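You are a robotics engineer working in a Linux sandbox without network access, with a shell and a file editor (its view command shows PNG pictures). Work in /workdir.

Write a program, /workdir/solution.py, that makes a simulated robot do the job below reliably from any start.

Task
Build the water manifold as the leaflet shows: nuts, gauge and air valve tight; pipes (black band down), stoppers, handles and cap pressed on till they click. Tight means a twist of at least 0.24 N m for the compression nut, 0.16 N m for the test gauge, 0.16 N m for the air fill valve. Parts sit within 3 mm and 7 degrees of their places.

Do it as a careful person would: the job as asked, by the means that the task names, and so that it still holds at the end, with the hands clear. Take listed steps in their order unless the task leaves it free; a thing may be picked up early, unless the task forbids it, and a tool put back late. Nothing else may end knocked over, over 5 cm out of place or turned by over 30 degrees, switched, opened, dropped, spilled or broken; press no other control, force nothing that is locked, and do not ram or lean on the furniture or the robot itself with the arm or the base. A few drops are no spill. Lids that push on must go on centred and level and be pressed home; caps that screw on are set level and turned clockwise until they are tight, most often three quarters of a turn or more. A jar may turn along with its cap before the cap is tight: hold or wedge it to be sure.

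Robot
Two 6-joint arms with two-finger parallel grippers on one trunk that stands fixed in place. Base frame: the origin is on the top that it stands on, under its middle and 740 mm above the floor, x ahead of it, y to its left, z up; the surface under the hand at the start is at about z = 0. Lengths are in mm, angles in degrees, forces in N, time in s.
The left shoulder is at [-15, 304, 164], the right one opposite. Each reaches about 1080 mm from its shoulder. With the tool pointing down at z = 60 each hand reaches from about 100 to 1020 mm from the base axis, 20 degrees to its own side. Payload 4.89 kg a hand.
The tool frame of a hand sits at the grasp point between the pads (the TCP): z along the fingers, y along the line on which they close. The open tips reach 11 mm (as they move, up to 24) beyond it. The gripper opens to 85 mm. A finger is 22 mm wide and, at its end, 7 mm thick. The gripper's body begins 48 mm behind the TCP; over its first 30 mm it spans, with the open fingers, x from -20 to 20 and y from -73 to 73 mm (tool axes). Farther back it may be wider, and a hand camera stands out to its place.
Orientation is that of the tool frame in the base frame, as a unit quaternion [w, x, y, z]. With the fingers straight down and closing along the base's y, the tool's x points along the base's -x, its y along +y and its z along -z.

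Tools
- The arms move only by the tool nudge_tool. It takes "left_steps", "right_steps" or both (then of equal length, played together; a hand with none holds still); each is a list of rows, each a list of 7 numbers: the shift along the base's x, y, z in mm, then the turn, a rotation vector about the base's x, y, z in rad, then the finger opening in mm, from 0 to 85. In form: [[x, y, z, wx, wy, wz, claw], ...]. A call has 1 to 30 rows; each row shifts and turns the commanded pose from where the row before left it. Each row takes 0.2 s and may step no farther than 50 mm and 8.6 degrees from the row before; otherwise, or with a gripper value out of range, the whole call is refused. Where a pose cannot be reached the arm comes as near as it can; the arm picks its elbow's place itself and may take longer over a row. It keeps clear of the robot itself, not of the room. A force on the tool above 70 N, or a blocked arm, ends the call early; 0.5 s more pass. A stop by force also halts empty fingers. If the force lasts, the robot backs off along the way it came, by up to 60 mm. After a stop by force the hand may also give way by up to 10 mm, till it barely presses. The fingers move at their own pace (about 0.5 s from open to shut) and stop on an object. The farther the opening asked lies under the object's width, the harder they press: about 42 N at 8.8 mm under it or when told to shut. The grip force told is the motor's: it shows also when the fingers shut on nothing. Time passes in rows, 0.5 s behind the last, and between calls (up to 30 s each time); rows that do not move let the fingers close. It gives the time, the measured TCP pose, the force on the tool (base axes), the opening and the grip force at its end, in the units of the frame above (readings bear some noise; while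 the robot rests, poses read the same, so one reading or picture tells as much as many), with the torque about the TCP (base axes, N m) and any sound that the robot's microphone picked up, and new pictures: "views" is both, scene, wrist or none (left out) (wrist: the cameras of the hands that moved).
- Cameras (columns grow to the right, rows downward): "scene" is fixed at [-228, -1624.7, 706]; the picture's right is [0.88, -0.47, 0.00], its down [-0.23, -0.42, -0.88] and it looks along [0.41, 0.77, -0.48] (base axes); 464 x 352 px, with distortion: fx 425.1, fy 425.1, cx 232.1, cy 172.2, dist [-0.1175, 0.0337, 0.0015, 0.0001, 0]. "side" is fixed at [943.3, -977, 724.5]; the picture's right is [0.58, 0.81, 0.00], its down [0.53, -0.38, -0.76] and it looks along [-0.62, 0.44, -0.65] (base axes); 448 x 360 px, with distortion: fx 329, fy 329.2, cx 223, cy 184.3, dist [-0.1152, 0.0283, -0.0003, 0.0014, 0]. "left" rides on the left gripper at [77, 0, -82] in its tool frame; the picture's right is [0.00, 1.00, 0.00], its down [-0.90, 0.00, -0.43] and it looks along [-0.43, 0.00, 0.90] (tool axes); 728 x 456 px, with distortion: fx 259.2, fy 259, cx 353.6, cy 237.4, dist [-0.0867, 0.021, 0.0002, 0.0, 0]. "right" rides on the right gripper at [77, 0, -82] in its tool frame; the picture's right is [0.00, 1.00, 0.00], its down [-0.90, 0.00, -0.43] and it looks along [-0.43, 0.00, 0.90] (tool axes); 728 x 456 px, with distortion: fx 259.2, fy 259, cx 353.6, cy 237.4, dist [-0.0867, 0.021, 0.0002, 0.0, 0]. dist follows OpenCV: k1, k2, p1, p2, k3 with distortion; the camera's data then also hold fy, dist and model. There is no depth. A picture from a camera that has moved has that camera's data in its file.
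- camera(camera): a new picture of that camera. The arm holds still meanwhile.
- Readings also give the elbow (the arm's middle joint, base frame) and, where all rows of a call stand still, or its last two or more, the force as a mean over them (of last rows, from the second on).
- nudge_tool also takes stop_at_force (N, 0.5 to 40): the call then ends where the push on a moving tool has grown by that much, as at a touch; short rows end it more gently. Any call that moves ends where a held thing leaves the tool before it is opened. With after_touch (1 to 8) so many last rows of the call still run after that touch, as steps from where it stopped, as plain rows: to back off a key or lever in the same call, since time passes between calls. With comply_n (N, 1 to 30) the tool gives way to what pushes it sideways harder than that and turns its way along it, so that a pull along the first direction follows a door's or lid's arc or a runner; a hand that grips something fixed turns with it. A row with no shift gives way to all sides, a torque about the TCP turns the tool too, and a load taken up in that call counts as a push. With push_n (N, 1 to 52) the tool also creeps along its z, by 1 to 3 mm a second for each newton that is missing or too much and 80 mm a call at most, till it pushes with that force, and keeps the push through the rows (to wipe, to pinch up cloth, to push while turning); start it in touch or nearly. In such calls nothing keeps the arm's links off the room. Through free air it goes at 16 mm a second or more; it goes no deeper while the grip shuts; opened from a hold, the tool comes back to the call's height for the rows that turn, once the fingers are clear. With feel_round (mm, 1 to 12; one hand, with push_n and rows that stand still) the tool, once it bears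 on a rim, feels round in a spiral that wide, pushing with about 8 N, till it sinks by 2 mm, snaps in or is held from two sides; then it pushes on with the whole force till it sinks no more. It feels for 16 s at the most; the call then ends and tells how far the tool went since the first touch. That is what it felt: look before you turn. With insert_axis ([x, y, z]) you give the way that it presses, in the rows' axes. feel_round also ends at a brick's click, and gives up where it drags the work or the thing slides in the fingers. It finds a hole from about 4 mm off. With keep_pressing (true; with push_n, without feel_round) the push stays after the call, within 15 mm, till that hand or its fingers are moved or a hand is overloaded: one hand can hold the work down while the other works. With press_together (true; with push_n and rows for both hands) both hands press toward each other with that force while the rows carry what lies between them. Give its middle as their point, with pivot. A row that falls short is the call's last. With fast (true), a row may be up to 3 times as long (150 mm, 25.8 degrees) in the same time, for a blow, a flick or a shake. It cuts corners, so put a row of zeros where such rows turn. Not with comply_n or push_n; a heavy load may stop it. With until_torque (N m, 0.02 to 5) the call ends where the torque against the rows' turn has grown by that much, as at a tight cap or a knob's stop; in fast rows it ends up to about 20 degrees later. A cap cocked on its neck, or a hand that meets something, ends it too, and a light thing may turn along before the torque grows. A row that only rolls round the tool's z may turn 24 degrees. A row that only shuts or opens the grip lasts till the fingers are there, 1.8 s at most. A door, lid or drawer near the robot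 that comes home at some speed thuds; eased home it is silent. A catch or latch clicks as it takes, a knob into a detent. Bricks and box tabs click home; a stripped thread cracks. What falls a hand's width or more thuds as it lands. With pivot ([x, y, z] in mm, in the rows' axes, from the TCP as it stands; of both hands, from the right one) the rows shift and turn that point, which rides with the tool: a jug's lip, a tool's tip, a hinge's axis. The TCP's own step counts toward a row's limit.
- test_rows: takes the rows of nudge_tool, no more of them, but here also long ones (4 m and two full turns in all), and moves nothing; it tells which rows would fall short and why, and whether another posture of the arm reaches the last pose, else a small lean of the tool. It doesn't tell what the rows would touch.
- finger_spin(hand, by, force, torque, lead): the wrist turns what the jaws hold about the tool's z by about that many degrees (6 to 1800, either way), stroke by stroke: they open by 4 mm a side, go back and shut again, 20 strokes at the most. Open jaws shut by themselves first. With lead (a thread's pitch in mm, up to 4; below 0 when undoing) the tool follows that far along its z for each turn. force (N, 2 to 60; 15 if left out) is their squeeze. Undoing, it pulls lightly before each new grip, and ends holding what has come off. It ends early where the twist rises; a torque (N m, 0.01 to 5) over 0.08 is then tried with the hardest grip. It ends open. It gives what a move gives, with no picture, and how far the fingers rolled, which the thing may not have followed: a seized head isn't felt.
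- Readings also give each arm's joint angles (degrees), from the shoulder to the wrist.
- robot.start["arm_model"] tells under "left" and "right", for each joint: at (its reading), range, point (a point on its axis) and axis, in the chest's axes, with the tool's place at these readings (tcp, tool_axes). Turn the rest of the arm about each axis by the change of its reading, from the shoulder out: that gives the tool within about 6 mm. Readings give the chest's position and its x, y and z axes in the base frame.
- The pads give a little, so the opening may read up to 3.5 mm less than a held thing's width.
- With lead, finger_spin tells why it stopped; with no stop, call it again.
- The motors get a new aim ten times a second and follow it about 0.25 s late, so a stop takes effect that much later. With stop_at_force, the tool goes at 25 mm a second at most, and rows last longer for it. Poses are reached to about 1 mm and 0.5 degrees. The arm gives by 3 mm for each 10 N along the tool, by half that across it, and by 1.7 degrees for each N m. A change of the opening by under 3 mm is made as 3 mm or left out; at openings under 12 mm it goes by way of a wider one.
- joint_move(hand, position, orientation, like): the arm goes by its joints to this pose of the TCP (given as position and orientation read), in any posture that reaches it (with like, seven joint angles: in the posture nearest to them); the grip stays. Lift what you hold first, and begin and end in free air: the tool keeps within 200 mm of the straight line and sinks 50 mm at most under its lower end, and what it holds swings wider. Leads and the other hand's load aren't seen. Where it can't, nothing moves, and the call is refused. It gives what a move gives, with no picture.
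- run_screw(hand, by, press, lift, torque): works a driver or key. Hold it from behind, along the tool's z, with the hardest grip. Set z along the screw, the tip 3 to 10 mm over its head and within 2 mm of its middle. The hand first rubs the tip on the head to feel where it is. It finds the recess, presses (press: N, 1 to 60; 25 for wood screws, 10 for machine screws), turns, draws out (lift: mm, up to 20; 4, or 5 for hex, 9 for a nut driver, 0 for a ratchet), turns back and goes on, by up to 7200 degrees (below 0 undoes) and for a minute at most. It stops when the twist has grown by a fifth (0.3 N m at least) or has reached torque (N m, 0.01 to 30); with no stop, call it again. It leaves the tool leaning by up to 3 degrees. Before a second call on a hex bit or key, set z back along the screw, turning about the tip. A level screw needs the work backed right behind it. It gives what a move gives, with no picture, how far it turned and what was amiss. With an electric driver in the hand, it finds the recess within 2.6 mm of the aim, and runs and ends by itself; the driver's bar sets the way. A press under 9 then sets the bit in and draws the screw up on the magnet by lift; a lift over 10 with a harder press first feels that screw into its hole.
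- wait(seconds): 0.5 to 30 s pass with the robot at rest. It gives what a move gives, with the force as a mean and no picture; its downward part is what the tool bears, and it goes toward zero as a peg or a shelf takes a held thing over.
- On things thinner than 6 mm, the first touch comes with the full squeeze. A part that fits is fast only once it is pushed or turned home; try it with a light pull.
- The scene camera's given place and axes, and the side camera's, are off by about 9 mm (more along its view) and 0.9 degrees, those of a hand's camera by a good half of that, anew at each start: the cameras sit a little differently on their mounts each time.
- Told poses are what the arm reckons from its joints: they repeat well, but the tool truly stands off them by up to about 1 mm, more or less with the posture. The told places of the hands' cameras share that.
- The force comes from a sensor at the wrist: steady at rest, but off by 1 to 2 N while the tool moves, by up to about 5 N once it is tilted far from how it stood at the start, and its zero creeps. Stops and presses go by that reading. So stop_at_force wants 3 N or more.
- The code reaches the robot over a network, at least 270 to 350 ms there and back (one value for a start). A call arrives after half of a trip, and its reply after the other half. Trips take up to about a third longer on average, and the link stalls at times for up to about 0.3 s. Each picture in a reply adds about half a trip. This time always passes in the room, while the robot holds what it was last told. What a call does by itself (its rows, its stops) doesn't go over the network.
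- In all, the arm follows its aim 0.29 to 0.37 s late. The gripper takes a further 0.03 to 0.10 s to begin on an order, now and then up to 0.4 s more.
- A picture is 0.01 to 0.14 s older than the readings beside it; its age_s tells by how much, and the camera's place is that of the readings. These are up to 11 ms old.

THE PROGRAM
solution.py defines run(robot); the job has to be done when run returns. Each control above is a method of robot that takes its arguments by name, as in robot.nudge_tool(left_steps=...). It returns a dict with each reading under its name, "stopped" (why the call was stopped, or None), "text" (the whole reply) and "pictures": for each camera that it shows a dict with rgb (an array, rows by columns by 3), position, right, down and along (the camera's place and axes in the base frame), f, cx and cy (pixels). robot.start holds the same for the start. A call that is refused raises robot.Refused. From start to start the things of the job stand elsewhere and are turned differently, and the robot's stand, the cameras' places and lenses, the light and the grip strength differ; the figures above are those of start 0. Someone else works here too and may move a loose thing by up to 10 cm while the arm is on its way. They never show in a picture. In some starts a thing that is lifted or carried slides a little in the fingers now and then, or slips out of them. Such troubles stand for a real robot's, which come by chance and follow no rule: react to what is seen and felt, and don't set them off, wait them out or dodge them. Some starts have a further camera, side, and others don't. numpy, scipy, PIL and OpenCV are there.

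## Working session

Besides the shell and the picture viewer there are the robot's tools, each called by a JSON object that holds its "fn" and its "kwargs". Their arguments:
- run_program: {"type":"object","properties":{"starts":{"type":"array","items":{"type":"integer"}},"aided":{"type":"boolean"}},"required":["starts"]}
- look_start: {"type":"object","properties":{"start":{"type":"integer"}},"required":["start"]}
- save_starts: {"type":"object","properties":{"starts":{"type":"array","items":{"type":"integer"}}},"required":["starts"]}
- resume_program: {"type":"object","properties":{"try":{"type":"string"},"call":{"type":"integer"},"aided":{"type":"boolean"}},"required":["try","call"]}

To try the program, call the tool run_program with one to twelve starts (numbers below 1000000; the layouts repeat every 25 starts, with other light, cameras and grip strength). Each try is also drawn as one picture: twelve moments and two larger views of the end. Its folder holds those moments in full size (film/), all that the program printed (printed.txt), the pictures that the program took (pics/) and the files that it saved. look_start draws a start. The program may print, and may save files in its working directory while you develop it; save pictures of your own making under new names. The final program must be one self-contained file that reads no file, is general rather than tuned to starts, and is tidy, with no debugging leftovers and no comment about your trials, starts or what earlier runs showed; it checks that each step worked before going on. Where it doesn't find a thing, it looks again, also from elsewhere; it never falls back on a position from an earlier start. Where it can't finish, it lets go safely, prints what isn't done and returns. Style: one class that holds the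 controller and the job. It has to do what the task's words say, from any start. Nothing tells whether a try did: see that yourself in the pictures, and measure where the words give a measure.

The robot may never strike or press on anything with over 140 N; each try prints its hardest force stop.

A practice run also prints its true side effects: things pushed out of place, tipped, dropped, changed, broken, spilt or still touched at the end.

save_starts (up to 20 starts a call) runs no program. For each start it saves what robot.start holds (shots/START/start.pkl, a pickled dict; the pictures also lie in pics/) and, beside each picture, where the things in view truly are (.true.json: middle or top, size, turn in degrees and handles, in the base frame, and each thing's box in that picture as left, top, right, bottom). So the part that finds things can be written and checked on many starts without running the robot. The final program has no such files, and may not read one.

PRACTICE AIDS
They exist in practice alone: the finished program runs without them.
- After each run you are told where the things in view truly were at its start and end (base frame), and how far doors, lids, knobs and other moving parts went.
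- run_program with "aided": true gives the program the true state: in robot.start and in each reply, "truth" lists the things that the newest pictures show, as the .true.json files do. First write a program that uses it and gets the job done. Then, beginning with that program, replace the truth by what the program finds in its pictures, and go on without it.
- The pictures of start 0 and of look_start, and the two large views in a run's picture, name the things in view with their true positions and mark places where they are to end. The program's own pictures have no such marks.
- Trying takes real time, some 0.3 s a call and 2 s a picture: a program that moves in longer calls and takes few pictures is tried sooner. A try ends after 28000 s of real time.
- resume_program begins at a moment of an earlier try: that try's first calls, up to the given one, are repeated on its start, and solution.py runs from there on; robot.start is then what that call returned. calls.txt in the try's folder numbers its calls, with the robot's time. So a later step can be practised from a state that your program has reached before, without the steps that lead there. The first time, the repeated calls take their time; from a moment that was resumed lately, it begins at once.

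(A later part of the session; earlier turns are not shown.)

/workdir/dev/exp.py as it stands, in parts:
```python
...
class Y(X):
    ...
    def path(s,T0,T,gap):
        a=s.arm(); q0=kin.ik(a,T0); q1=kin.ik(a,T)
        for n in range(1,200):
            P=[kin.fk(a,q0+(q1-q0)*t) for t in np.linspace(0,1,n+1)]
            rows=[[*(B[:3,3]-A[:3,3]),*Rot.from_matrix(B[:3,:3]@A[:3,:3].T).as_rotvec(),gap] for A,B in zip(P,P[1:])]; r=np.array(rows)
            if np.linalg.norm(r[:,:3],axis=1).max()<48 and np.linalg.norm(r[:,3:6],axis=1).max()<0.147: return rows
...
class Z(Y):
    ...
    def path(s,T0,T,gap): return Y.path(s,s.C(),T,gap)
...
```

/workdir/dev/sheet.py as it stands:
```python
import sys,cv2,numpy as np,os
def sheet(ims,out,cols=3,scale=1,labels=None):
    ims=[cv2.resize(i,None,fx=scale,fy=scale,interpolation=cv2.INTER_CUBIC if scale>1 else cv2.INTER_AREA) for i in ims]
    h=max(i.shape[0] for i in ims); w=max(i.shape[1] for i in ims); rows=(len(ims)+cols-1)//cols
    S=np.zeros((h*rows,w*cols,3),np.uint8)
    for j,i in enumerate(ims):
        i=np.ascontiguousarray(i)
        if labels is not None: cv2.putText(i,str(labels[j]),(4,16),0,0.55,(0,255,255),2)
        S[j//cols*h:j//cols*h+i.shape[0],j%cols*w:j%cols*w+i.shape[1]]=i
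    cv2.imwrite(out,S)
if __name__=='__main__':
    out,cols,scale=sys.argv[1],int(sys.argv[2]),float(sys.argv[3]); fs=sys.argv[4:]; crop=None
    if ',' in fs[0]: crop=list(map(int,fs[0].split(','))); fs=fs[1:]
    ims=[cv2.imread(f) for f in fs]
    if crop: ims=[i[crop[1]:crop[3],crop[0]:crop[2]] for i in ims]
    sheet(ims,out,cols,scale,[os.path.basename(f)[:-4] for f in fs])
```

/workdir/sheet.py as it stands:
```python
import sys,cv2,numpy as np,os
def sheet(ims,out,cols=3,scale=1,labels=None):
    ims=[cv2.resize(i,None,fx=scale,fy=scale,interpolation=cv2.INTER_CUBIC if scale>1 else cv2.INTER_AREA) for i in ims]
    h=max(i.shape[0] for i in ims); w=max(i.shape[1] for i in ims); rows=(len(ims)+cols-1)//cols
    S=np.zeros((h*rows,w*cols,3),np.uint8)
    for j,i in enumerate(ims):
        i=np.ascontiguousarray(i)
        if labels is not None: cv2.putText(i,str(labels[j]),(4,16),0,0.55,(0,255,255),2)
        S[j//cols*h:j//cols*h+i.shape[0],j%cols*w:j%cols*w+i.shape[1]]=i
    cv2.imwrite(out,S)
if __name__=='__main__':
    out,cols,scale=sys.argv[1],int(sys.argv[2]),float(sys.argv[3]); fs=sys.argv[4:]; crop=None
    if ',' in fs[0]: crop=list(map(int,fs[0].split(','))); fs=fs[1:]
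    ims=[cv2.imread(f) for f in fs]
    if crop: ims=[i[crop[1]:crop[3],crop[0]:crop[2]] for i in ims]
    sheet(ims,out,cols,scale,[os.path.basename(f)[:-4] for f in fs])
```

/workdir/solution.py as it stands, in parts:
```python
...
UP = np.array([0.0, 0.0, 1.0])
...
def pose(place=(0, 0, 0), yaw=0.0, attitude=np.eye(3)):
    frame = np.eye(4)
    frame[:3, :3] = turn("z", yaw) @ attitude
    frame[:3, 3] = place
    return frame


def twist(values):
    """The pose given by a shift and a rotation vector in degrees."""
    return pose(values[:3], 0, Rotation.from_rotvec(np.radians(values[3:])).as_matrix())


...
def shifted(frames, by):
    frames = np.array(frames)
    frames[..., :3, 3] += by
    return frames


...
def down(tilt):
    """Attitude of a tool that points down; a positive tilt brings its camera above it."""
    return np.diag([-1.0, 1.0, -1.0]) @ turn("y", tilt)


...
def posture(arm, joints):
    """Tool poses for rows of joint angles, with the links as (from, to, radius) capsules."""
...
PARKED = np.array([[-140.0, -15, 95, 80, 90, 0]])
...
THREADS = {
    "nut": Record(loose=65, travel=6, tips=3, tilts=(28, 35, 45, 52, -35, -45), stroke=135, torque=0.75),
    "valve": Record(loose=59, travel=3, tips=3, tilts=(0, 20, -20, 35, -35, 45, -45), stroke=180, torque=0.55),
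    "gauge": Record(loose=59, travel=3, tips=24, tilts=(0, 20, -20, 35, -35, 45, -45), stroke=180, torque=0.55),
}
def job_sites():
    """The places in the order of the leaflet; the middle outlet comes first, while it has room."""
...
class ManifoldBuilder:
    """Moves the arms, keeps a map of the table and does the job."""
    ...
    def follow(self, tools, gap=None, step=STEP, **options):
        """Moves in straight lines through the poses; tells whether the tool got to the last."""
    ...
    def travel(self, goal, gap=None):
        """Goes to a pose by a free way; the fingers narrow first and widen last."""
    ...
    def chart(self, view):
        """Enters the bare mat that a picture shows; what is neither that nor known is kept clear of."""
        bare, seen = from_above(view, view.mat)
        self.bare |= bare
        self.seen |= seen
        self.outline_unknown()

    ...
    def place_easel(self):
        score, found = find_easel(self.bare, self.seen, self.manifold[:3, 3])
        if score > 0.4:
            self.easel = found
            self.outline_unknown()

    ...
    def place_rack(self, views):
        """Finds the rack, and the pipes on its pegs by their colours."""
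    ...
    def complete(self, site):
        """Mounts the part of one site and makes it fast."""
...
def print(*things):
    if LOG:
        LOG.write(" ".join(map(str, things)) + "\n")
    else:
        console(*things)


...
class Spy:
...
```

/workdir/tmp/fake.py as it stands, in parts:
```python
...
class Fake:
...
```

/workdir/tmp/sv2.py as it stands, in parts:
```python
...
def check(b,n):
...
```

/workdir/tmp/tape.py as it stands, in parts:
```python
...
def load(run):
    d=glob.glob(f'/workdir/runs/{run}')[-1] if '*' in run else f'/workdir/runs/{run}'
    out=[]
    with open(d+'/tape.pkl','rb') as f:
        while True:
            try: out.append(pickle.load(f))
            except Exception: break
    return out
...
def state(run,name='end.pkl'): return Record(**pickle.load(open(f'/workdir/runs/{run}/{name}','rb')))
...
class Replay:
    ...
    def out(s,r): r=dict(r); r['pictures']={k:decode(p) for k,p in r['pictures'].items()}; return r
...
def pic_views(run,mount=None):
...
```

{"fn": "run_program", "kwargs": {"starts": [201,206,208,209,210,211,213,215,216,221,222,224]}}

```text
start 201: the program ran to its end; ended at 46 s after 20 calls; force stops 0; side effects: none; picture: runs/011_start201/film.png
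truly, at the start (base frame, mm): water manifold middle [278.0, 10.0, 42.0], turned -90.0 degrees; compression ring middle [486.0, -316.0, 5.0], turned -98.0 degrees; compression ring middle [420.0, -244.0, 5.0], turned -83.0 degrees; compression ring middle [459.0, -243.0, 5.0], turned 112.0 degrees; red pex pipe middle [471.0, 221.0, 53.0], turned -83.0 degrees; compression nut middle [130.0, -91.0, 11.0], turned -138.0 degrees; pipe stopper middle [160.0, 71.0, 11.0], turned 48.0 degrees; red valve handle middle [436.0, 11.0, 7.0], turned -97.0 degrees; white pex pipe middle [477.0, 172.0, 53.0], turned -83.0 degrees; compression nut middle [86.0, -153.0, 11.0], turned 15.0 degrees; pipe stopper middle [135.0, 276.0, 11.0], turned 22.0 degrees; white valve handle middle [128.0, -12.0, 7.0], turned 59.0 degrees; blue pex pipe middle [466.0, 271.0, 53.0], turned -83.0 degrees; compression nut middle [227.0, -336.0, 11.0], turned -5.0 degrees; pipe stopper middle [454.0, 63.0, 11.0], turned 18.0 degrees; blue valve handle middle [423.0, -165.0, 7.0], turned 127.0 degrees
truly, at the end (base frame, mm): water manifold middle [278.0, 10.0, 42.0], turned -90.0 degrees; compression ring middle [486.0, -316.0, 5.0], turned -98.0 degrees; compression ring middle [420.0, -244.0, 5.0], turned -83.0 degrees; compression ring middle [459.0, -243.0, 5.0], turned 112.0 degrees; red pex pipe middle [471.0, 221.0, 53.0], turned -83.0 degrees; compression nut middle [130.0, -91.0, 11.0], turned -138.0 degrees; pipe stopper middle [160.0, 71.0, 11.0], turned 48.0 degrees; red valve handle middle [436.0, 11.0, 7.0], turned -97.0 degrees; white pex pipe middle [477.0, 172.0, 53.0], turned -83.0 degrees; compression nut middle [86.0, -153.0, 11.0], turned 15.0 degrees; pipe stopper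 middle [135.0, 276.0, 11.0], turned 22.0 degrees; white valve handle middle [128.0, -12.0, 7.0], turned 59.0 degrees; blue pex pipe middle [466.0, 271.0, 53.0], turned -83.0 degrees; compression nut middle [227.0, -336.0, 11.0], turned -5.0 degrees; pipe stopper middle [454.0, 63.0, 11.0], turned 18.0 degrees; blue valve handle middle [423.0, -165.0, 7.0], turned 127.0 degrees
calls 20 clock 45.4 mounted 0 loose 18

start 206: the program ran to its end; ended at 48 s after 20 calls; force stops 0; side effects: none; picture: runs/011_start206/film.png
truly, at the start (base frame, mm): water manifold middle [284.0, -6.0, 42.0], turned -89.0 degrees; compression ring middle [418.0, -285.0, 5.0], turned 32.0 degrees; compression ring middle [398.0, -28.0, 5.0], turned -180.0 degrees; compression ring middle [142.0, -303.0, 5.0], turned 16.0 degrees; red pex pipe middle [336.0, 259.0, 53.0], turned -89.0 degrees; compression nut middle [400.0, -152.0, 11.0], turned -23.0 degrees; pipe stopper middle [447.0, 170.0, 11.0], turned -122.0 degrees; red valve handle middle [356.0, -300.0, 7.0], turned 93.0 degrees; white pex pipe middle [336.0, 209.0, 53.0], turned -89.0 degrees; compression nut middle [474.0, -414.0, 11.0], turned 0.0 degrees; pipe stopper middle [217.0, 387.0, 11.0], turned 14.0 degrees; white valve handle middle [157.0, 54.0, 7.0], turned -93.0 degrees; blue pex pipe middle [335.0, 309.0, 53.0], turned -89.0 degrees; compression nut middle [94.0, 26.0, 11.0], turned 40.0 degrees; pipe stopper middle [453.0, 6.0, 11.0], turned 16.0 degrees; blue valve handle middle [301.0, -341.0, 7.0], turned -165.0 degrees
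truly, at the end (base frame, mm): water manifold middle [284.0, -6.0, 42.0], turned -89.0 degrees; compression ring middle [418.0, -285.0, 5.0], turned 32.0 degrees; compression ring middle [398.0, -28.0, 5.0], turned -180.0 degrees; compression ring middle [142.0, -303.0, 5.0], turned 16.0 degrees; red pex pipe middle [336.0, 259.0, 53.0], turned -89.0 degrees; compression nut middle [400.0, -152.0, 11.0], turned -23.0 degrees; pipe stopper middle [447.0, 170.0, 11.0], turned -122.0 degrees; red valve handle middle [356.0, -300.0, 7.0], turned 93.0 degrees; white pex pipe middle [336.0, 209.0, 53.0], turned -89.0 degrees; compression nut middle [474.0, -414.0, 11.0], turned 0.0 degrees; pipe stopper middle [217.0, 387.0, 11.0], turned 14.0 degrees; white valve handle middle [157.0, 54.0, 7.0], turned -93.0 degrees; blue pex pipe middle [335.0, 309.0, 53.0], turned -89.0 degrees; compression nut middle [94.0, 26.0, 11.0], turned 40.0 degrees; pipe stopper middle [453.0, 6.0, 11.0], turned 16.0 degrees; blue valve handle middle [301.0, -341.0, 7.0], turned -165.0 degrees
calls 20 clock 46.9 mounted 0 loose 18

start 208: the program ran to its end; ended at 52 s after 21 calls; force stops 0; side effects: none; picture: runs/011_start208/film.png
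truly, at the start (base frame, mm): water manifold middle [198.0, -184.0, 42.0], turned -176.0 degrees; compression ring middle [248.0, -511.0, 5.0], turned 111.0 degrees; compression ring middle [403.0, -390.0, 5.0], turned 34.0 degrees; compression ring middle [273.0, -586.0, 5.0], turned -11.0 degrees; red pex pipe middle [358.0, 40.0, 53.0], turned -76.0 degrees; compression nut middle [386.0, -311.0, 11.0], turned 70.0 degrees; pipe stopper middle [469.0, -114.0, 11.0], turned 26.0 degrees; red valve handle middle [169.0, -290.0, 7.0], turned -160.0 degrees; white pex pipe middle [370.0, -9.0, 53.0], turned -76.0 degrees; compression nut middle [424.0, -560.0, 11.0], turned -99.0 degrees; pipe stopper middle [272.0, 169.0, 11.0], turned -151.0 degrees; white valve handle middle [193.0, -377.0, 7.0], turned 176.0 degrees; blue pex pipe middle [346.0, 88.0, 53.0], turned -76.0 degrees; compression nut middle [161.0, -503.0, 11.0], turned 5.0 degrees; pipe stopper middle [450.0, 124.0, 11.0], turned 63.0 degrees; blue valve handle middle [313.0, -566.0, 7.0], turned 87.0 degrees
truly, at the end (base frame, mm): water manifold middle [198.0, -184.0, 42.0], turned -176.0 degrees; compression ring middle [248.0, -511.0, 5.0], turned 111.0 degrees; compression ring middle [403.0, -390.0, 5.0], turned 34.0 degrees; compression ring middle [273.0, -586.0, 5.0], turned -11.0 degrees; red pex pipe middle [358.0, 40.0, 53.0], turned -76.0 degrees; compression nut middle [386.0, -311.0, 11.0], turned 70.0 degrees; pipe stopper middle [469.0, -114.0, 11.0], turned 26.0 degrees; red valve handle middle [169.0, -290.0, 7.0], turned -160.0 degrees; white pex pipe middle [370.0, -9.0, 53.0], turned -76.0 degrees; compression nut middle [424.0, -560.0, 11.0], turned -99.0 degrees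; pipe stopper middle [272.0, 169.0, 11.0], turned -151.0 degrees; white valve handle middle [193.0, -377.0, 7.0], turned 176.0 degrees; blue pex pipe middle [346.0, 88.0, 53.0], turned -76.0 degrees; compression nut middle [161.0, -503.0, 11.0], turned 5.0 degrees; pipe stopper middle [450.0, 124.0, 11.0], turned 63.0 degrees; blue valve handle middle [313.0, -566.0, 7.0], turned 87.0 degrees
calls 21 clock 51.8 mounted 0 loose 18

start 209: the program ran to its end; ended at 48 s after 20 calls; force stops 0; side effects: none; picture: runs/011_start209/film.png
truly, at the start (base frame, mm): water manifold middle [205.0, -94.0, 42.0], turned 110.0 degrees; compression ring middle [425.0, -366.0, 5.0], turned 142.0 degrees; compression ring middle [383.0, -479.0, 5.0], turned 65.0 degrees; compression ring middle [416.0, -313.0, 5.0], turned -66.0 degrees; red pex pipe middle [374.0, 215.0, 53.0], turned -90.0 degrees; compression nut middle [253.0, -309.0, 11.0], turned 80.0 degrees; pipe stopper middle [207.0, 299.0, 11.0], turned 32.0 degrees; red valve handle middle [274.0, -370.0, 7.0], turned -81.0 degrees; white pex pipe middle [374.0, 165.0, 53.0], turned -90.0 degrees; compression nut middle [199.0, -320.0, 11.0], turned -22.0 degrees; pipe stopper middle [426.0, 94.0, 11.0], turned -99.0 degrees; white valve handle middle [355.0, -7.0, 7.0], turned 114.0 degrees; blue pex pipe middle [374.0, 265.0, 53.0], turned -90.0 degrees; compression nut middle [376.0, -210.0, 11.0], turned 171.0 degrees; pipe stopper middle [383.0, -59.0, 11.0], turned -168.0 degrees; blue valve handle middle [68.0, -256.0, 7.0], turned 92.0 degrees
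truly, at the end (base frame, mm): water manifold middle [205.0, -94.0, 42.0], turned 110.0 degrees; compression ring middle [425.0, -366.0, 5.0], turned 142.0 degrees; compression ring middle [383.0, -479.0, 5.0], turned 65.0 degrees; compression ring middle [416.0, -313.0, 5.0], turned -66.0 degrees; red pex pipe middle [374.0, 215.0, 53.0], turned -90.0 degrees; compression nut middle [253.0, -309.0, 11.0], turned 80.0 degrees; pipe stopper middle [207.0, 299.0, 11.0], turned 32.0 degrees; red valve handle middle [274.0, -370.0, 7.0], turned -81.0 degrees; white pex pipe middle [374.0, 165.0, 53.0], turned -90.0 degrees; compression nut middle [199.0, -320.0, 11.0], turned -22.0 degrees; pipe stopper middle [426.0, 94.0, 11.0], turned -99.0 degrees; white valve handle middle [355.0, -7.0, 7.0], turned 114.0 degrees; blue pex pipe middle [374.0, 265.0, 53.0], turned -90.0 degrees; compression nut middle [376.0, -210.0, 11.0], turned 171.0 degrees; pipe stopper middle [383.0, -59.0, 11.0], turned -168.0 degrees; blue valve handle middle [68.0, -256.0, 7.0], turned 92.0 degrees
calls 20 clock 47.5 mounted 0 loose 18

start 210: the program ran to its end; ended at 56 s after 24 calls; force stops 0; side effects: none; picture: runs/011_start210/film.png
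truly, at the start (base frame, mm): water manifold middle [285.0, -86.0, 42.0], turned -92.0 degrees; compression ring middle [497.0, -363.0, 5.0], turned -76.0 degrees; compression ring middle [194.0, -493.0, 5.0], turned -134.0 degrees; compression ring middle [448.0, -248.0, 5.0], turned 57.0 degrees; red pex pipe middle [449.0, 198.0, 53.0], turned -102.0 degrees; compression nut middle [72.0, -160.0, 11.0], turned 133.0 degrees; pipe stopper middle [240.0, 271.0, 11.0], turned 136.0 degrees; red valve handle middle [455.0, -364.0, 7.0], turned -96.0 degrees; white pex pipe middle [438.0, 149.0, 53.0], turned -102.0 degrees; compression nut middle [261.0, -461.0, 11.0], turned 144.0 degrees; pipe stopper middle [377.0, -146.0, 11.0], turned -79.0 degrees; white valve handle middle [395.0, -358.0, 7.0], turned -133.0 degrees; blue pex pipe middle [459.0, 247.0, 53.0], turned -102.0 degrees; compression nut middle [399.0, -245.0, 11.0], turned 79.0 degrees; pipe stopper middle [275.0, 220.0, 11.0], turned -117.0 degrees; blue valve handle middle [165.0, -74.0, 7.0], turned -20.0 degrees
truly, at the end (base frame, mm): water manifold middle [285.0, -86.0, 42.0], turned -92.0 degrees; compression ring middle [497.0, -363.0, 5.0], turned -76.0 degrees; compression ring middle [194.0, -493.0, 5.0], turned -134.0 degrees; compression ring middle [448.0, -248.0, 5.0], turned 57.0 degrees; red pex pipe middle [449.0, 198.0, 53.0], turned -102.0 degrees; compression nut middle [72.0, -160.0, 11.0], turned 133.0 degrees; pipe stopper middle [240.0, 271.0, 11.0], turned 136.0 degrees; red valve handle middle [455.0, -364.0, 7.0], turned -96.0 degrees; white pex pipe middle [438.0, 149.0, 53.0], turned -102.0 degrees; compression nut middle [261.0, -461.0, 11.0], turned 144.0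 degrees; pipe stopper middle [377.0, -146.0, 11.0], turned -79.0 degrees; white valve handle middle [395.0, -358.0, 7.0], turned -133.0 degrees; blue pex pipe middle [459.0, 247.0, 53.0], turned -102.0 degrees; compression nut middle [399.0, -245.0, 11.0], turned 79.0 degrees; pipe stopper middle [275.0, 220.0, 11.0], turned -117.0 degrees; blue valve handle middle [165.0, -74.0, 7.0], turned -20.0 degrees
calls 24 clock 55.8 mounted 0 loose 18

start 211: the program ran to its end; ended at 47 s after 20 calls; force stops 0; side effects: none; picture: runs/011_start211/film.png
truly, at the start (base frame, mm): water manifold middle [276.0, -88.0, 42.0], turned -95.0 degrees; compression ring middle [553.0, -382.0, 5.0], turned -97.0 degrees; compression ring middle [159.0, -134.0, 5.0], turned -129.0 degrees; compression ring middle [464.0, -176.0, 5.0], turned 152.0 degrees; red pex pipe middle [380.0, 190.0, 53.0], turned -90.0 degrees; compression nut middle [425.0, -5.0, 11.0], turned -7.0 degrees; pipe stopper middle [276.0, 254.0, 11.0], turned 178.0 degrees; red valve handle middle [500.0, -450.0, 7.0], turned 63.0 degrees; white pex pipe middle [380.0, 140.0, 53.0], turned -90.0 degrees; compression nut middle [240.0, -424.0, 11.0], turned -164.0 degrees; pipe stopper middle [440.0, 253.0, 11.0], turned -97.0 degrees; white valve handle middle [467.0, -112.0, 7.0], turned -96.0 degrees; blue pex pipe middle [380.0, 240.0, 53.0], turned -90.0 degrees; compression nut middle [256.0, -366.0, 11.0], turned -25.0 degrees; pipe stopper middle [169.0, 275.0, 11.0], turned -114.0 degrees; blue valve handle middle [334.0, -333.0, 7.0], turned 80.0 degrees
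truly, at the end (base frame, mm): water manifold middle [276.0, -88.0, 42.0], turned -95.0 degrees; compression ring middle [553.0, -382.0, 5.0], turned -97.0 degrees; compression ring middle [159.0, -134.0, 5.0], turned -129.0 degrees; compression ring middle [464.0, -176.0, 5.0], turned 152.0 degrees; red pex pipe middle [380.0, 190.0, 53.0], turned -90.0 degrees; compression nut middle [425.0, -5.0, 11.0], turned -7.0 degrees; pipe stopper middle [276.0, 254.0, 11.0], turned 178.0 degrees; red valve handle middle [500.0, -450.0, 7.0], turned 63.0 degrees; white pex pipe middle [380.0, 140.0, 53.0], turned -90.0 degrees; compression nut middle [240.0, -424.0, 11.0], turned -164.0 degrees; pipe stopper middle [440.0, 253.0, 11.0], turned -97.0 degrees; white valve handle middle [467.0, -112.0, 7.0], turned -96.0 degrees; blue pex pipe middle [380.0, 240.0, 53.0], turned -90.0 degrees; compression nut middle [256.0, -366.0, 11.0], turned -25.0 degrees; pipe stopper middle [169.0, 275.0, 11.0], turned -114.0 degrees; blue valve handle middle [334.0, -333.0, 7.0], turned 80.0 degrees
calls 20 clock 46.6 mounted 0 loose 18

start 213: the program ran to its end; ended at 55 s after 22 calls; force stops 0; side effects: none; picture: runs/011_start213/film.png
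truly, at the start (base frame, mm): water manifold middle [230.0, -33.0, 42.0], turned -84.0 degrees; compression ring middle [121.0, -264.0, 5.0], turned 101.0 degrees; compression ring middle [270.0, -465.0, 5.0], turned -20.0 degrees; compression ring middle [164.0, -400.0, 5.0], turned -14.0 degrees; red pex pipe middle [275.0, 243.0, 53.0], turned -82.0 degrees; compression nut middle [116.0, -158.0, 11.0], turned -22.0 degrees; pipe stopper middle [83.0, 106.0, 11.0], turned -3.0 degrees; red valve handle middle [21.0, -162.0, 7.0], turned -42.0 degrees; white pex pipe middle [282.0, 194.0, 53.0], turned -82.0 degrees; compression nut middle [251.0, -348.0, 11.0], turned -17.0 degrees; pipe stopper middle [287.0, 360.0, 11.0], turned 44.0 degrees; white valve handle middle [379.0, -102.0, 7.0], turned 20.0 degrees; blue pex pipe middle [269.0, 293.0, 53.0], turned -82.0 degrees; compression nut middle [174.0, -303.0, 11.0], turned 43.0 degrees; pipe stopper middle [408.0, 86.0, 11.0], turned 33.0 degrees; blue valve handle middle [351.0, -388.0, 7.0], turned 4.0 degrees
truly, at the end (base frame, mm): water manifold middle [230.0, -33.0, 42.0], turned -84.0 degrees; compression ring middle [121.0, -264.0, 5.0], turned 101.0 degrees; compression ring middle [270.0, -465.0, 5.0], turned -20.0 degrees; compression ring middle [164.0, -400.0, 5.0], turned -14.0 degrees; red pex pipe middle [275.0, 243.0, 53.0], turned -82.0 degrees; compression nut middle [116.0, -158.0, 11.0], turned -22.0 degrees; pipe stopper middle [83.0, 106.0, 11.0], turned -3.0 degrees; red valve handle middle [21.0, -162.0, 7.0], turned -42.0 degrees; white pex pipe middle [282.0, 194.0, 53.0], turned -82.0 degrees; compression nut middle [251.0, -348.0, 11.0], turned -17.0 degrees; pipe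 stopper middle [287.0, 360.0, 11.0], turned 44.0 degrees; white valve handle middle [379.0, -102.0, 7.0], turned 20.0 degrees; blue pex pipe middle [269.0, 293.0, 53.0], turned -82.0 degrees; compression nut middle [174.0, -303.0, 11.0], turned 43.0 degrees; pipe stopper middle [408.0, 86.0, 11.0], turned 33.0 degrees; blue valve handle middle [351.0, -388.0, 7.0], turned 4.0 degrees
calls 22 clock 53.8 mounted 0 loose 18

start 215: the program ran to its end; ended at 48 s after 20 calls; force stops 0; side effects: none; picture: runs/011_start215/film.png
truly, at the start (base frame, mm): water manifold middle [181.0, -208.0, 42.0], turned -8.0 degrees; compression ring middle [442.0, -365.0, 5.0], turned 59.0 degrees; compression ring middle [331.0, -465.0, 5.0], turned 120.0 degrees; compression ring middle [429.0, -632.0, 5.0], turned 90.0 degrees; red pex pipe middle [349.0, 108.0, 53.0], turned -120.0 degrees; compression nut middle [220.0, -440.0, 11.0], turned -112.0 degrees; pipe stopper middle [203.0, 159.0, 11.0], turned -27.0 degrees; red valve handle middle [223.0, -538.0, 7.0], turned -80.0 degrees; white pex pipe middle [324.0, 64.0, 53.0], turned -120.0 degrees; compression nut middle [386.0, -410.0, 11.0], turned 41.0 degrees; pipe stopper middle [136.0, -68.0, 11.0], turned 130.0 degrees; white valve handle middle [154.0, -545.0, 7.0], turned 131.0 degrees; blue pex pipe middle [374.0, 151.0, 53.0], turned -120.0 degrees; compression nut middle [281.0, -406.0, 11.0], turned -58.0 degrees; pipe stopper middle [471.0, 119.0, 11.0], turned 131.0 degrees; blue valve handle middle [296.0, -519.0, 7.0], turned -124.0 degrees
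truly, at the end (base frame, mm): water manifold middle [181.0, -208.0, 42.0], turned -8.0 degrees; compression ring middle [442.0, -365.0, 5.0], turned 59.0 degrees; compression ring middle [331.0, -465.0, 5.0], turned 120.0 degrees; compression ring middle [429.0, -632.0, 5.0], turned 90.0 degrees; red pex pipe middle [349.0, 108.0, 53.0], turned -120.0 degrees; compression nut middle [220.0, -440.0, 11.0], turned -112.0 degrees; pipe stopper middle [203.0, 159.0, 11.0], turned -27.0 degrees; red valve handle middle [223.0, -538.0, 7.0], turned -80.0 degrees; white pex pipe middle [324.0, 64.0, 53.0], turned -120.0 degrees; compression nut middle [386.0, -410.0, 11.0], turned 41.0 degrees; pipe stopper middle [136.0, -68.0, 11.0], turned 130.0 degrees; white valve handle middle [154.0, -545.0, 7.0], turned 131.0 degrees; blue pex pipe middle [374.0, 151.0, 53.0], turned -120.0 degrees; compression nut middle [281.0, -406.0, 11.0], turned -58.0 degrees; pipe stopper middle [471.0, 119.0, 11.0], turned 131.0 degrees; blue valve handle middle [296.0, -519.0, 7.0], turned -124.0 degrees
calls 20 clock 47.9 mounted 0 loose 18

start 216: the program ran to its end; ended at 70 s after 30 calls; force stops 0; side effects: none; picture: runs/011_start216/film.png
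truly, at the start (base frame, mm): water manifold middle [237.0, -1.0, 42.0], turned -66.0 degrees; compression ring middle [176.0, -222.0, 5.0], turned -98.0 degrees; compression ring middle [224.0, -286.0, 5.0], turned 105.0 degrees; compression ring middle [284.0, -267.0, 5.0], turned 123.0 degrees; red pex pipe middle [363.0, 329.0, 53.0], turned -102.0 degrees; compression nut middle [170.0, -305.0, 11.0], turned -130.0 degrees; pipe stopper middle [465.0, 325.0, 11.0], turned -53.0 degrees; red valve handle middle [423.0, 42.0, 7.0], turned -40.0 degrees; white pex pipe middle [352.0, 280.0, 53.0], turned -102.0 degrees; compression nut middle [223.0, -412.0, 11.0], turned 26.0 degrees; pipe stopper middle [417.0, 376.0, 10.0], turned -90.0 degrees; white valve handle middle [365.0, -279.0, 7.0], turned -28.0 degrees; blue pex pipe middle [374.0, 377.0, 53.0], turned -102.0 degrees; compression nut middle [502.0, -291.0, 11.0], turned -91.0 degrees; pipe stopper middle [153.0, 206.0, 11.0], turned -30.0 degrees; blue valve handle middle [415.0, -15.0, 7.0], turned 36.0 degrees
truly, at the end (base frame, mm): water manifold middle [237.0, -1.0, 42.0], turned -66.0 degrees; compression ring middle [176.0, -222.0, 5.0], turned -98.0 degrees; compression ring middle [224.0, -286.0, 5.0], turned 105.0 degrees; compression ring middle [284.0, -267.0, 5.0], turned 123.0 degrees; red pex pipe middle [363.0, 329.0, 53.0], turned -102.0 degrees; compression nut middle [170.0, -305.0, 11.0], turned -130.0 degrees; pipe stopper middle [465.0, 325.0, 11.0], turned -53.0 degrees; red valve handle middle [423.0, 42.0, 7.0], turned -40.0 degrees; white pex pipe middle [352.0, 280.0, 53.0], turned -102.0 degrees; compression nut middle [223.0, -412.0, 11.0], turned 26.0 degrees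; pipe stopper middle [417.0, 376.0, 10.0], turned -90.0 degrees; white valve handle middle [365.0, -279.0, 7.0], turned -28.0 degrees; blue pex pipe middle [374.0, 377.0, 53.0], turned -102.0 degrees; compression nut middle [502.0, -291.0, 11.0], turned -91.0 degrees; pipe stopper middle [153.0, 206.0, 11.0], turned -30.0 degrees; blue valve handle middle [415.0, -15.0, 7.0], turned 36.0 degrees
calls 30 clock 69.0 mounted 0 loose 18

start 221: the program ran to its end; ended at 48 s after 20 calls; force stops 0; side effects: none; picture: runs/011_start221/film.png
truly, at the start (base frame, mm): water manifold middle [253.0, -34.0, 42.0], turned -2.0 degrees; compression ring middle [452.0, -38.0, 5.0], turned -2.0 degrees; compression ring middle [310.0, -482.0, 5.0], turned 47.0 degrees; compression ring middle [319.0, -203.0, 5.0], turned 109.0 degrees; red pex pipe middle [322.0, 200.0, 53.0], turned -89.0 degrees; compression nut middle [192.0, -347.0, 11.0], turned -47.0 degrees; pipe stopper middle [198.0, 119.0, 11.0], turned -116.0 degrees; red valve handle middle [407.0, -511.0, 7.0], turned 101.0 degrees; white pex pipe middle [322.0, 150.0, 53.0], turned -89.0 degrees; compression nut middle [421.0, -452.0, 11.0], turned -92.0 degrees; pipe stopper middle [431.0, 166.0, 11.0], turned 47.0 degrees; white valve handle middle [454.0, -165.0, 7.0], turned -36.0 degrees; blue pex pipe middle [321.0, 250.0, 53.0], turned -89.0 degrees; compression nut middle [60.0, -131.0, 11.0], turned -97.0 degrees; pipe stopper middle [144.0, 197.0, 11.0], turned 23.0 degrees; blue valve handle middle [177.0, -218.0, 7.0], turned 44.0 degrees
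truly, at the end (base frame, mm): water manifold middle [253.0, -34.0, 42.0], turned -2.0 degrees; compression ring middle [452.0, -38.0, 5.0], turned -2.0 degrees; compression ring middle [310.0, -482.0, 5.0], turned 47.0 degrees; compression ring middle [319.0, -203.0, 5.0], turned 109.0 degrees; red pex pipe middle [322.0, 200.0, 53.0], turned -89.0 degrees; compression nut middle [192.0, -347.0, 11.0], turned -47.0 degrees; pipe stopper middle [198.0, 119.0, 11.0], turned -116.0 degrees; red valve handle middle [407.0, -511.0, 7.0], turned 101.0 degrees; white pex pipe middle [322.0, 150.0, 53.0], turned -89.0 degrees; compression nut middle [421.0, -452.0, 11.0], turned -92.0 degrees; pipe stopper middle [431.0, 166.0, 11.0], turned 47.0 degrees; white valve handle middle [454.0, -165.0, 7.0], turned -36.0 degrees; blue pex pipe middle [321.0, 250.0, 53.0], turned -89.0 degrees; compression nut middle [60.0, -131.0, 11.0], turned -97.0 degrees; pipe stopper middle [144.0, 197.0, 11.0], turned 23.0 degrees; blue valve handle middle [177.0, -218.0, 7.0], turned 44.0 degrees
calls 20 clock 47.3 mounted 0 loose 18

start 222: the program ran to its end; ended at 47 s after 20 calls; force stops 0; side effects: none; picture: runs/011_start222/film.png
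truly, at the start (base frame, mm): water manifold middle [278.0, 22.0, 42.0], turned 1.0 degrees; compression ring middle [391.0, -385.0, 5.0], turned -114.0 degrees; compression ring middle [367.0, -211.0, 5.0], turned -90.0 degrees; compression ring middle [346.0, -254.0, 5.0], turned 180.0 degrees; red pex pipe middle [408.0, 187.0, 53.0], turned -105.0 degrees; compression nut middle [86.0, -177.0, 11.0], turned -69.0 degrees; pipe stopper middle [365.0, 331.0, 11.0], turned -42.0 degrees; red valve handle middle [296.0, -426.0, 7.0], turned -33.0 degrees; white pex pipe middle [395.0, 138.0, 53.0], turned -105.0 degrees; compression nut middle [424.0, -290.0, 11.0], turned -100.0 degrees; pipe stopper middle [220.0, 300.0, 11.0], turned -91.0 degrees; white valve handle middle [183.0, -109.0, 7.0], turned 25.0 degrees; blue pex pipe middle [421.0, 235.0, 53.0], turned -105.0 degrees; compression nut middle [451.0, -168.0, 11.0], turned -30.0 degrees; pipe stopper middle [267.0, -141.0, 11.0], turned 161.0 degrees; blue valve handle middle [254.0, -205.0, 7.0], turned -94.0 degrees
truly, at the end (base frame, mm): water manifold middle [278.0, 22.0, 42.0], turned 1.0 degrees; compression ring middle [391.0, -385.0, 5.0], turned -114.0 degrees; compression ring middle [367.0, -211.0, 5.0], turned -90.0 degrees; compression ring middle [346.0, -254.0, 5.0], turned 180.0 degrees; red pex pipe middle [408.0, 187.0, 53.0], turned -105.0 degrees; compression nut middle [86.0, -177.0, 11.0], turned -69.0 degrees; pipe stopper middle [365.0, 331.0, 11.0], turned -42.0 degrees; red valve handle middle [296.0, -426.0, 7.0], turned -33.0 degrees; white pex pipe middle [395.0, 138.0, 53.0], turned -105.0 degrees; compression nut middle [424.0, -290.0, 11.0], turned -100.0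 degrees; pipe stopper middle [220.0, 300.0, 11.0], turned -91.0 degrees; white valve handle middle [183.0, -109.0, 7.0], turned 25.0 degrees; blue pex pipe middle [421.0, 235.0, 53.0], turned -105.0 degrees; compression nut middle [451.0, -168.0, 11.0], turned -30.0 degrees; pipe stopper middle [267.0, -141.0, 11.0], turned 161.0 degrees; blue valve handle middle [254.0, -205.0, 7.0], turned -94.0 degrees
calls 20 clock 46.6 mounted 0 loose 18

start 224: the program ran to its end; ended at 46 s after 20 calls; force stops 0; side effects: none; picture: runs/011_start224/film.png
truly, at the start (base frame, mm): water manifold middle [282.0, 29.0, 42.0], turned -90.0 degrees; compression ring middle [182.0, 83.0, 5.0], turned -120.0 degrees; compression ring middle [485.0, -245.0, 5.0], turned 32.0 degrees; compression ring middle [399.0, -26.0, 5.0], turned -148.0 degrees; red pex pipe middle [316.0, 317.0, 53.0], turned -83.0 degrees; compression nut middle [78.0, -300.0, 11.0], turned 155.0 degrees; pipe stopper middle [423.0, 375.0, 11.0], turned -27.0 degrees; red valve handle middle [103.0, -140.0, 7.0], turned -129.0 degrees; white pex pipe middle [322.0, 268.0, 53.0], turned -83.0 degrees; compression nut middle [132.0, -209.0, 11.0], turned -53.0 degrees; pipe stopper middle [351.0, 425.0, 11.0], turned -22.0 degrees; white valve handle middle [324.0, -191.0, 7.0], turned -133.0 degrees; blue pex pipe middle [310.0, 367.0, 53.0], turned -83.0 degrees; compression nut middle [495.0, -364.0, 11.0], turned 129.0 degrees; pipe stopper middle [380.0, 171.0, 11.0], turned 0.0 degrees; blue valve handle middle [372.0, -354.0, 7.0], turned 56.0 degrees
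truly, at the end (base frame, mm): water manifold middle [282.0, 29.0, 42.0], turned -90.0 degrees; compression ring middle [182.0, 83.0, 5.0], turned -120.0 degrees; compression ring middle [485.0, -245.0, 5.0], turned 32.0 degrees; compression ring middle [399.0, -26.0, 5.0], turned -148.0 degrees; red pex pipe middle [316.0, 317.0, 53.0], turned -83.0 degrees; compression nut middle [78.0, -300.0, 11.0], turned 155.0 degrees; pipe stopper middle [423.0, 375.0, 11.0], turned -27.0 degrees; red valve handle middle [103.0, -140.0, 7.0], turned -129.0 degrees; white pex pipe middle [322.0, 268.0, 53.0], turned -83.0 degrees; compression nut middle [132.0, -209.0, 11.0], turned -53.0 degrees; pipe stopper middle [351.0, 425.0, 11.0], turned -22.0 degrees; white valve handle middle [324.0, -191.0, 7.0], turned -133.0 degrees; blue pex pipe middle [310.0, 367.0, 53.0], turned -83.0 degrees; compression nut middle [495.0, -364.0, 11.0], turned 129.0 degrees; pipe stopper middle [380.0, 171.0, 11.0], turned 0.0 degrees; blue valve handle middle [372.0, -354.0, 7.0], turned 56.0 degrees
calls 20 clock 45.6 mounted 0 loose 18
```

```bash
cd /workdir/tmp && cat > sv3.py <<'E'
from sv2 import *
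for d in sorted(glob.glob('/workdir/runs/'+sys.argv[1]+'_start*')):
    r=os.path.basename(d); b=state(r,'survey.pkl'); check(b,int(r.split('start')[1]))
    pickle.dump(vars(b),open(f'/workdir/tmp/st{int(r.split("start")[1])%25}.pkl','wb'))
E
python3 sv3.py 011; grep -h "REACH\|STOP" ../runs/011_*/log.txt | head; cat > mkst.py <<'E'
from sv2 import *
for n in (200,202,203,204,205,207,218):
    run=f'010_start{n}'; t=open(f'/workdir/runs/{run}/printed.txt').read()
    m=re.search(r'manifold \[(\S+) (\S+) \S+ yaw (\S+)\] mount \[(.*?)\] \[(.*?)\]',t)
    mount=twist(np.array((m[4]+' '+m[5]).split(),float)); V=pic_views(run,mount)
    b=mb.ManifoldBuilder(Fake(n%25)); b.manifold=pose([float(m[1]),float(m[2]),0],float(m[3]))
    V=V[2:6]+V[:2]+V[6:8]
    for v in V: b.chart(v)
    b.place_easel(); b.place_rack(V)
    for v in V: b.notice(v)
    b.arms[0].calibrated=True; b.arms[0].command=V[-1].tool; b.arms[1].command=posture(b.arms[1],PARKED)[0][0]; b.arms[1].parked=True
    pickle.dump({k:v for k,v in vars(b).items() if k!='robot'},open(f'/workdir/tmp/st{n%25}.pkl','wb'))
E
python3 mkst.py; cat > dry.py <<'E'
from tape import *
import solution as S, traceback, io
from fake import Fake
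class Dry(S.ManifoldBuilder):
    def picture(self): self.robot.robot.r['clock']+=0.6; return None
    def notice(self,*a): pass
    def measure(self,part): self.picture(); return True
    def see_manifold(self): self.picture(); return True
    def calibrate(self): self.arm.calibrated=True; self.robot.robot.r['clock']+=25; self.travel(pose([330,0,330],0,down(0)),85)
    def holds(self,w): return True
    def search(self,sat,r):
        if not sat(): S.print('SEARCH')
        return sat()
    def lead_home(self,site,tool,feel):
        self.follow([shifted(tool,-(site.entry-site.seat)*UP)],step=5); self.robot.robot.r['clock']+=4; self.robot.robot.r['heard']='snap'; return True
    def clicked(self): return self.arm.load.part.kind not in THREADS
    def swing(self,site,angle,rate,gap,feed=0.0,**o):
        r=super().swing(site,angle,rate,gap,feed,**o)
        if 'until_torque' in o:
            site.t=getattr(site,'t',0)+r
            if site.t>1150: self.reading['stopped']='torque'
        return r
def dry(n,verbose=False):
    st=pickle.load(open(f'/workdir/tmp/st{n}.pkl','rb')); fk=Fake(n); S.LOG=open(f'/workdir/tmp/dry{n}.txt','w',buffering=1)
    b=Dry(S.Spy(fk)); rd=b.reading; vars(b).update({k:v for k,v in st.items() if k in vars(b)}); b.sites=S.job_sites()
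    for arm in b.arms:
        x,y,z,w=Rotation.from_matrix(arm.command[:3,:3]).as_quat(); fk.r[arm.name+'_position']=arm.command[:3,3].tolist(); fk.r[arm.name+'_orientation']=[w,x,y,z]
    b.reading=fk.r; t0=time.process_time(); out=[]
    for site in b.sites:
        c=fk.r['clock']
        try: b.complete(site); ok=''
        except RuntimeError as e: ok=' FAIL('+str(e)+')'; b.arm.load=None
        out.append(f"{site.kind[:2]}{b.arm.name[0].upper() if b.arm.name=='left' else ''}{fk.r['clock']-c:.0f}{ok}")
    t=open(f'/workdir/tmp/dry{n}.txt').read()
    print(n,f"clock {fk.r['clock']:.0f} cpu {time.process_time()-t0:.0f} staged {t.count('> put_down')} parks {t.count('> park')}",' '.join(out),flush=True)
if __name__=='__main__':
    for n in sys.argv[1:]: dry(int(n))
E
timeout 500 python3 dry.py 1 2>&1 | tail -20
```

```text
201 err 1.1/2.2 M[-0.7 -0.5] | +valve:l:1.29 | +cap:s:1.40 | +gauge:s:1.23
206 err 1.2/2.0 M[0.8 0.5] | +gauge:s:1.21 | +valve:l:1.24 | +cap:s:1.35
208 err 1.1/2.1 M[-0.2  0.4] | +valve:l:1.26 | +cap:s:1.28 | +gauge:s:1.20
209 err 1.5/2.9 M[0.  0.5] | +cap:s:1.32 | +valve:l:1.18 | +gauge:s:1.27
210 err 1.6/3.6 M[ 0.6 -0. ] | +cap:s:1.40 | +valve:l:1.24 | +gauge:s:1.18
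211 err 1.0/3.4 M[-0.3  0.7] | +cap:s:1.34 | +gauge:s:1.16 | +valve:l:1.20
213 err 0.9/1.7 M[ 0.  -0.6] | +valve:l:1.15 | +gauge:s:1.20 | +cap:s:1.37
215 err 1.8/3.2 M[0.5 0.6] | +cap:s:1.34 | +valve:l:1.29 | +gauge:s:1.29
216 err 1.0/2.1 M[-0.1 -0.4] | DIR 89 black stopper lying [417.5 375.8] dir 179 r363 s1.13 | +valve:l:1.20 | +cap:s:1.25 | +gauge:s:1.19
221 err 1.3/2.0 M[-0.3  0.3] | +valve:l:1.24 | +cap:s:1.29 | +gauge:s:1.11
222 err 0.8/1.5 M[ 0.4 -0.6] | +valve:l:1.25 | +cap:s:1.33 | +gauge:s:1.19
224 err 0.8/1.9 M[-0.3 -0.3] | +valve:l:1.27 | +cap:s:1.34 | +gauge:s:1.42
1 clock 1321 cpu 30 staged 6 parks 0 pi24 pi25 pi26 ri27 ri26 ri27 nu266 nu149 nu151 st59 st48 st46 ha57 ha54 ha27 va161 ca20 ga129
```

```bash
cd /workdir/tmp && export OMP_NUM_THREADS=1 OPENBLAS_NUM_THREADS=1; (timeout 560 python3 dry.py 0 2 3 4 5 6 7 8 9 > d1.txt 2>&1 &  timeout 560 python3 dry.py 10 11 13 15 16 18 21 22 24 > d2.txt 2>&1; wait); cat d1.txt d2.txt | cut -c1-330
```

```text
0 clock 1268 cpu 105 staged 5 parks 0 pi25 pi26 pi26 ri25 ri26 ri27 nu266 nu169 nu148 st27 st45 st46 ha0 FAIL(the white handle could not be made fast) ha24 FAIL(the red handle could not be made fast) ha40 va195 ca26 ga125
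2 clock 1246 cpu 18 staged 3 parks 0 pi24 pi25 pi26 ri26 ri26 ri25 nu265 nu148 nu175 st25 st25 st25 ha46 ha54 ha46 va138 ca21 ga125
3 clock 1221 cpu 110 staged 2 parks 0 pi25 pi25 pi25 ri26 ri26 ri28 nu264 nu148 nu183 st27 st27 st26 ha32 ha53 ha0 FAIL(the blue handle could not be made fast) va154 ca20 ga131
Traceback (most recent call last):
  File "/workdir/tmp/dry.py", line 37, in <module>
    for n in sys.argv[1:]: dry(int(n))
                           ~~~^^^^^^^^
  File "/workdir/tmp/dry.py", line 31, in dry
    try: b.complete(site); ok=''
         ~~~~~~~~~~^^^^^^
  File "/workdir/solution.py", line 1839, in wrapper
    result = method(self, *arguments, **options)
  File "/workdir/solution.py", line 1707, in complete
    if self.tighten(site):
       ~~~~~~~~~~~~^^^^^^
  File "/workdir/solution.py", line 1839, in wrapper
    result = method(self, *arguments, **options)
  File "/workdir/solution.py", line 1662, in tighten
    at += self.swing(site, -at, 20 if plan.tilt == 0 else STEP_ANGLE, plan.gap)
          ~~~~~~~~~~^^^^^^^^^^^^^^^^^^^^^^^^^^^^^^^^^^^^^^^^^^^^^^^^^^^^^^^^^^^
  File "/workdir/tmp/dry.py", line 18, in swing
    r=super().swing(site,angle,rate,gap,feed,**o)
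  File "/workdir/solution.py", line 1636, in swing
    stopped = self.play([row] * count, pivot=(axis - start[:3, 3]).tolist(), **options)
  File "/workdir/solution.py", line 846, in play
    self.reading = self.robot.nudge_tool(**{f"{self.arm.name}_steps": rows}, **options)
                   ~~~~~~~~~~~~~~~~~~~~~^^^^^^^^^^^^^^^^^^^^^^^^^^^^^^^^^^^^^^^^^^^^^^^
  File "/workdir/solution.py", line 1784, in nudge_tool
    reply = self.robot.nudge_tool(**arguments)
  File "/workdir/tmp/fake.py", line 20, in nudge_tool
    assert np.linalg.norm(p-q)<=50 and np.degrees(np.linalg.norm(row[3:6]))<=(24 if roll else 8.6),(row,p-q)
           ^^^^^^^^^^^^^^^^^^^^^^^^^^^^^^^^^^^^^^^^^^^^^^^^^^^^^^^^^^^^^^^^^^^^^^^^^^^^^^^^^^^^^^^
AssertionError: (array([ 0.        ,  0.        , -0.        ,  0.        ,  0.        ,
        0.32413258, 58.        ]), array([0., 0., 0.]))
10 clock 1281 cpu 23 staged 5 parks 0 pi24 pi25 pi27 ri26 ri27 ri27 nu266 nu146 nu160 st25 st26 st48 ha48 ha51 ha46 va159 ca21 ga130
11 clock 1308 cpu 25 staged 7 parks 0 pi25 pi25 pi26 ri25 ri25 ri27 nu267 nu148 nu164 st42 st44 st44 ha51 ha46 ha62 va140 ca21 ga124
Traceback (most recent call last):
  File "/workdir/tmp/dry.py", line 37, in <module>
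    for n in sys.argv[1:]: dry(int(n))
                           ~~~^^^^^^^^
  File "/workdir/tmp/dry.py", line 31, in dry
    try: b.complete(site); ok=''
         ~~~~~~~~~~^^^^^^
  File "/workdir/solution.py", line 1839, in wrapper
    result = method(self, *arguments, **options)
  File "/workdir/solution.py", line 1707, in complete
    if self.tighten(site):
       ~~~~~~~~~~~~^^^^^^
  File "/workdir/solution.py", line 1839, in wrapper
    result = method(self, *arguments, **options)
  File "/workdir/solution.py", line 1662, in tighten
    at += self.swing(site, -at, 20 if plan.tilt == 0 else STEP_ANGLE, plan.gap)
          ~~~~~~~~~~^^^^^^^^^^^^^^^^^^^^^^^^^^^^^^^^^^^^^^^^^^^^^^^^^^^^^^^^^^^
  File "/workdir/tmp/dry.py", line 18, in swing
    r=super().swing(site,angle,rate,gap,feed,**o)
  File "/workdir/solution.py", line 1636, in swing
    stopped = self.play([row] * count, pivot=(axis - start[:3, 3]).tolist(), **options)
  File "/workdir/solution.py", line 846, in play
    self.reading = self.robot.nudge_tool(**{f"{self.arm.name}_steps": rows}, **options)
                   ~~~~~~~~~~~~~~~~~~~~~^^^^^^^^^^^^^^^^^^^^^^^^^^^^^^^^^^^^^^^^^^^^^^^
  File "/workdir/solution.py", line 1784, in nudge_tool
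    reply = self.robot.nudge_tool(**arguments)
  File "/workdir/tmp/fake.py", line 20, in nudge_tool
    assert np.linalg.norm(p-q)<=50 and np.degrees(np.linalg.norm(row[3:6]))<=(24 if roll else 8.6),(row,p-q)
           ^^^^^^^^^^^^^^^^^^^^^^^^^^^^^^^^^^^^^^^^^^^^^^^^^^^^^^^^^^^^^^^^^^^^^^^^^^^^^^^^^^^^^^^
AssertionError: (array([ 0.      ,  0.      , -0.      ,  0.      ,  0.      ,  0.283616,
       58.      ]), array([0., 0., 0.]))
```

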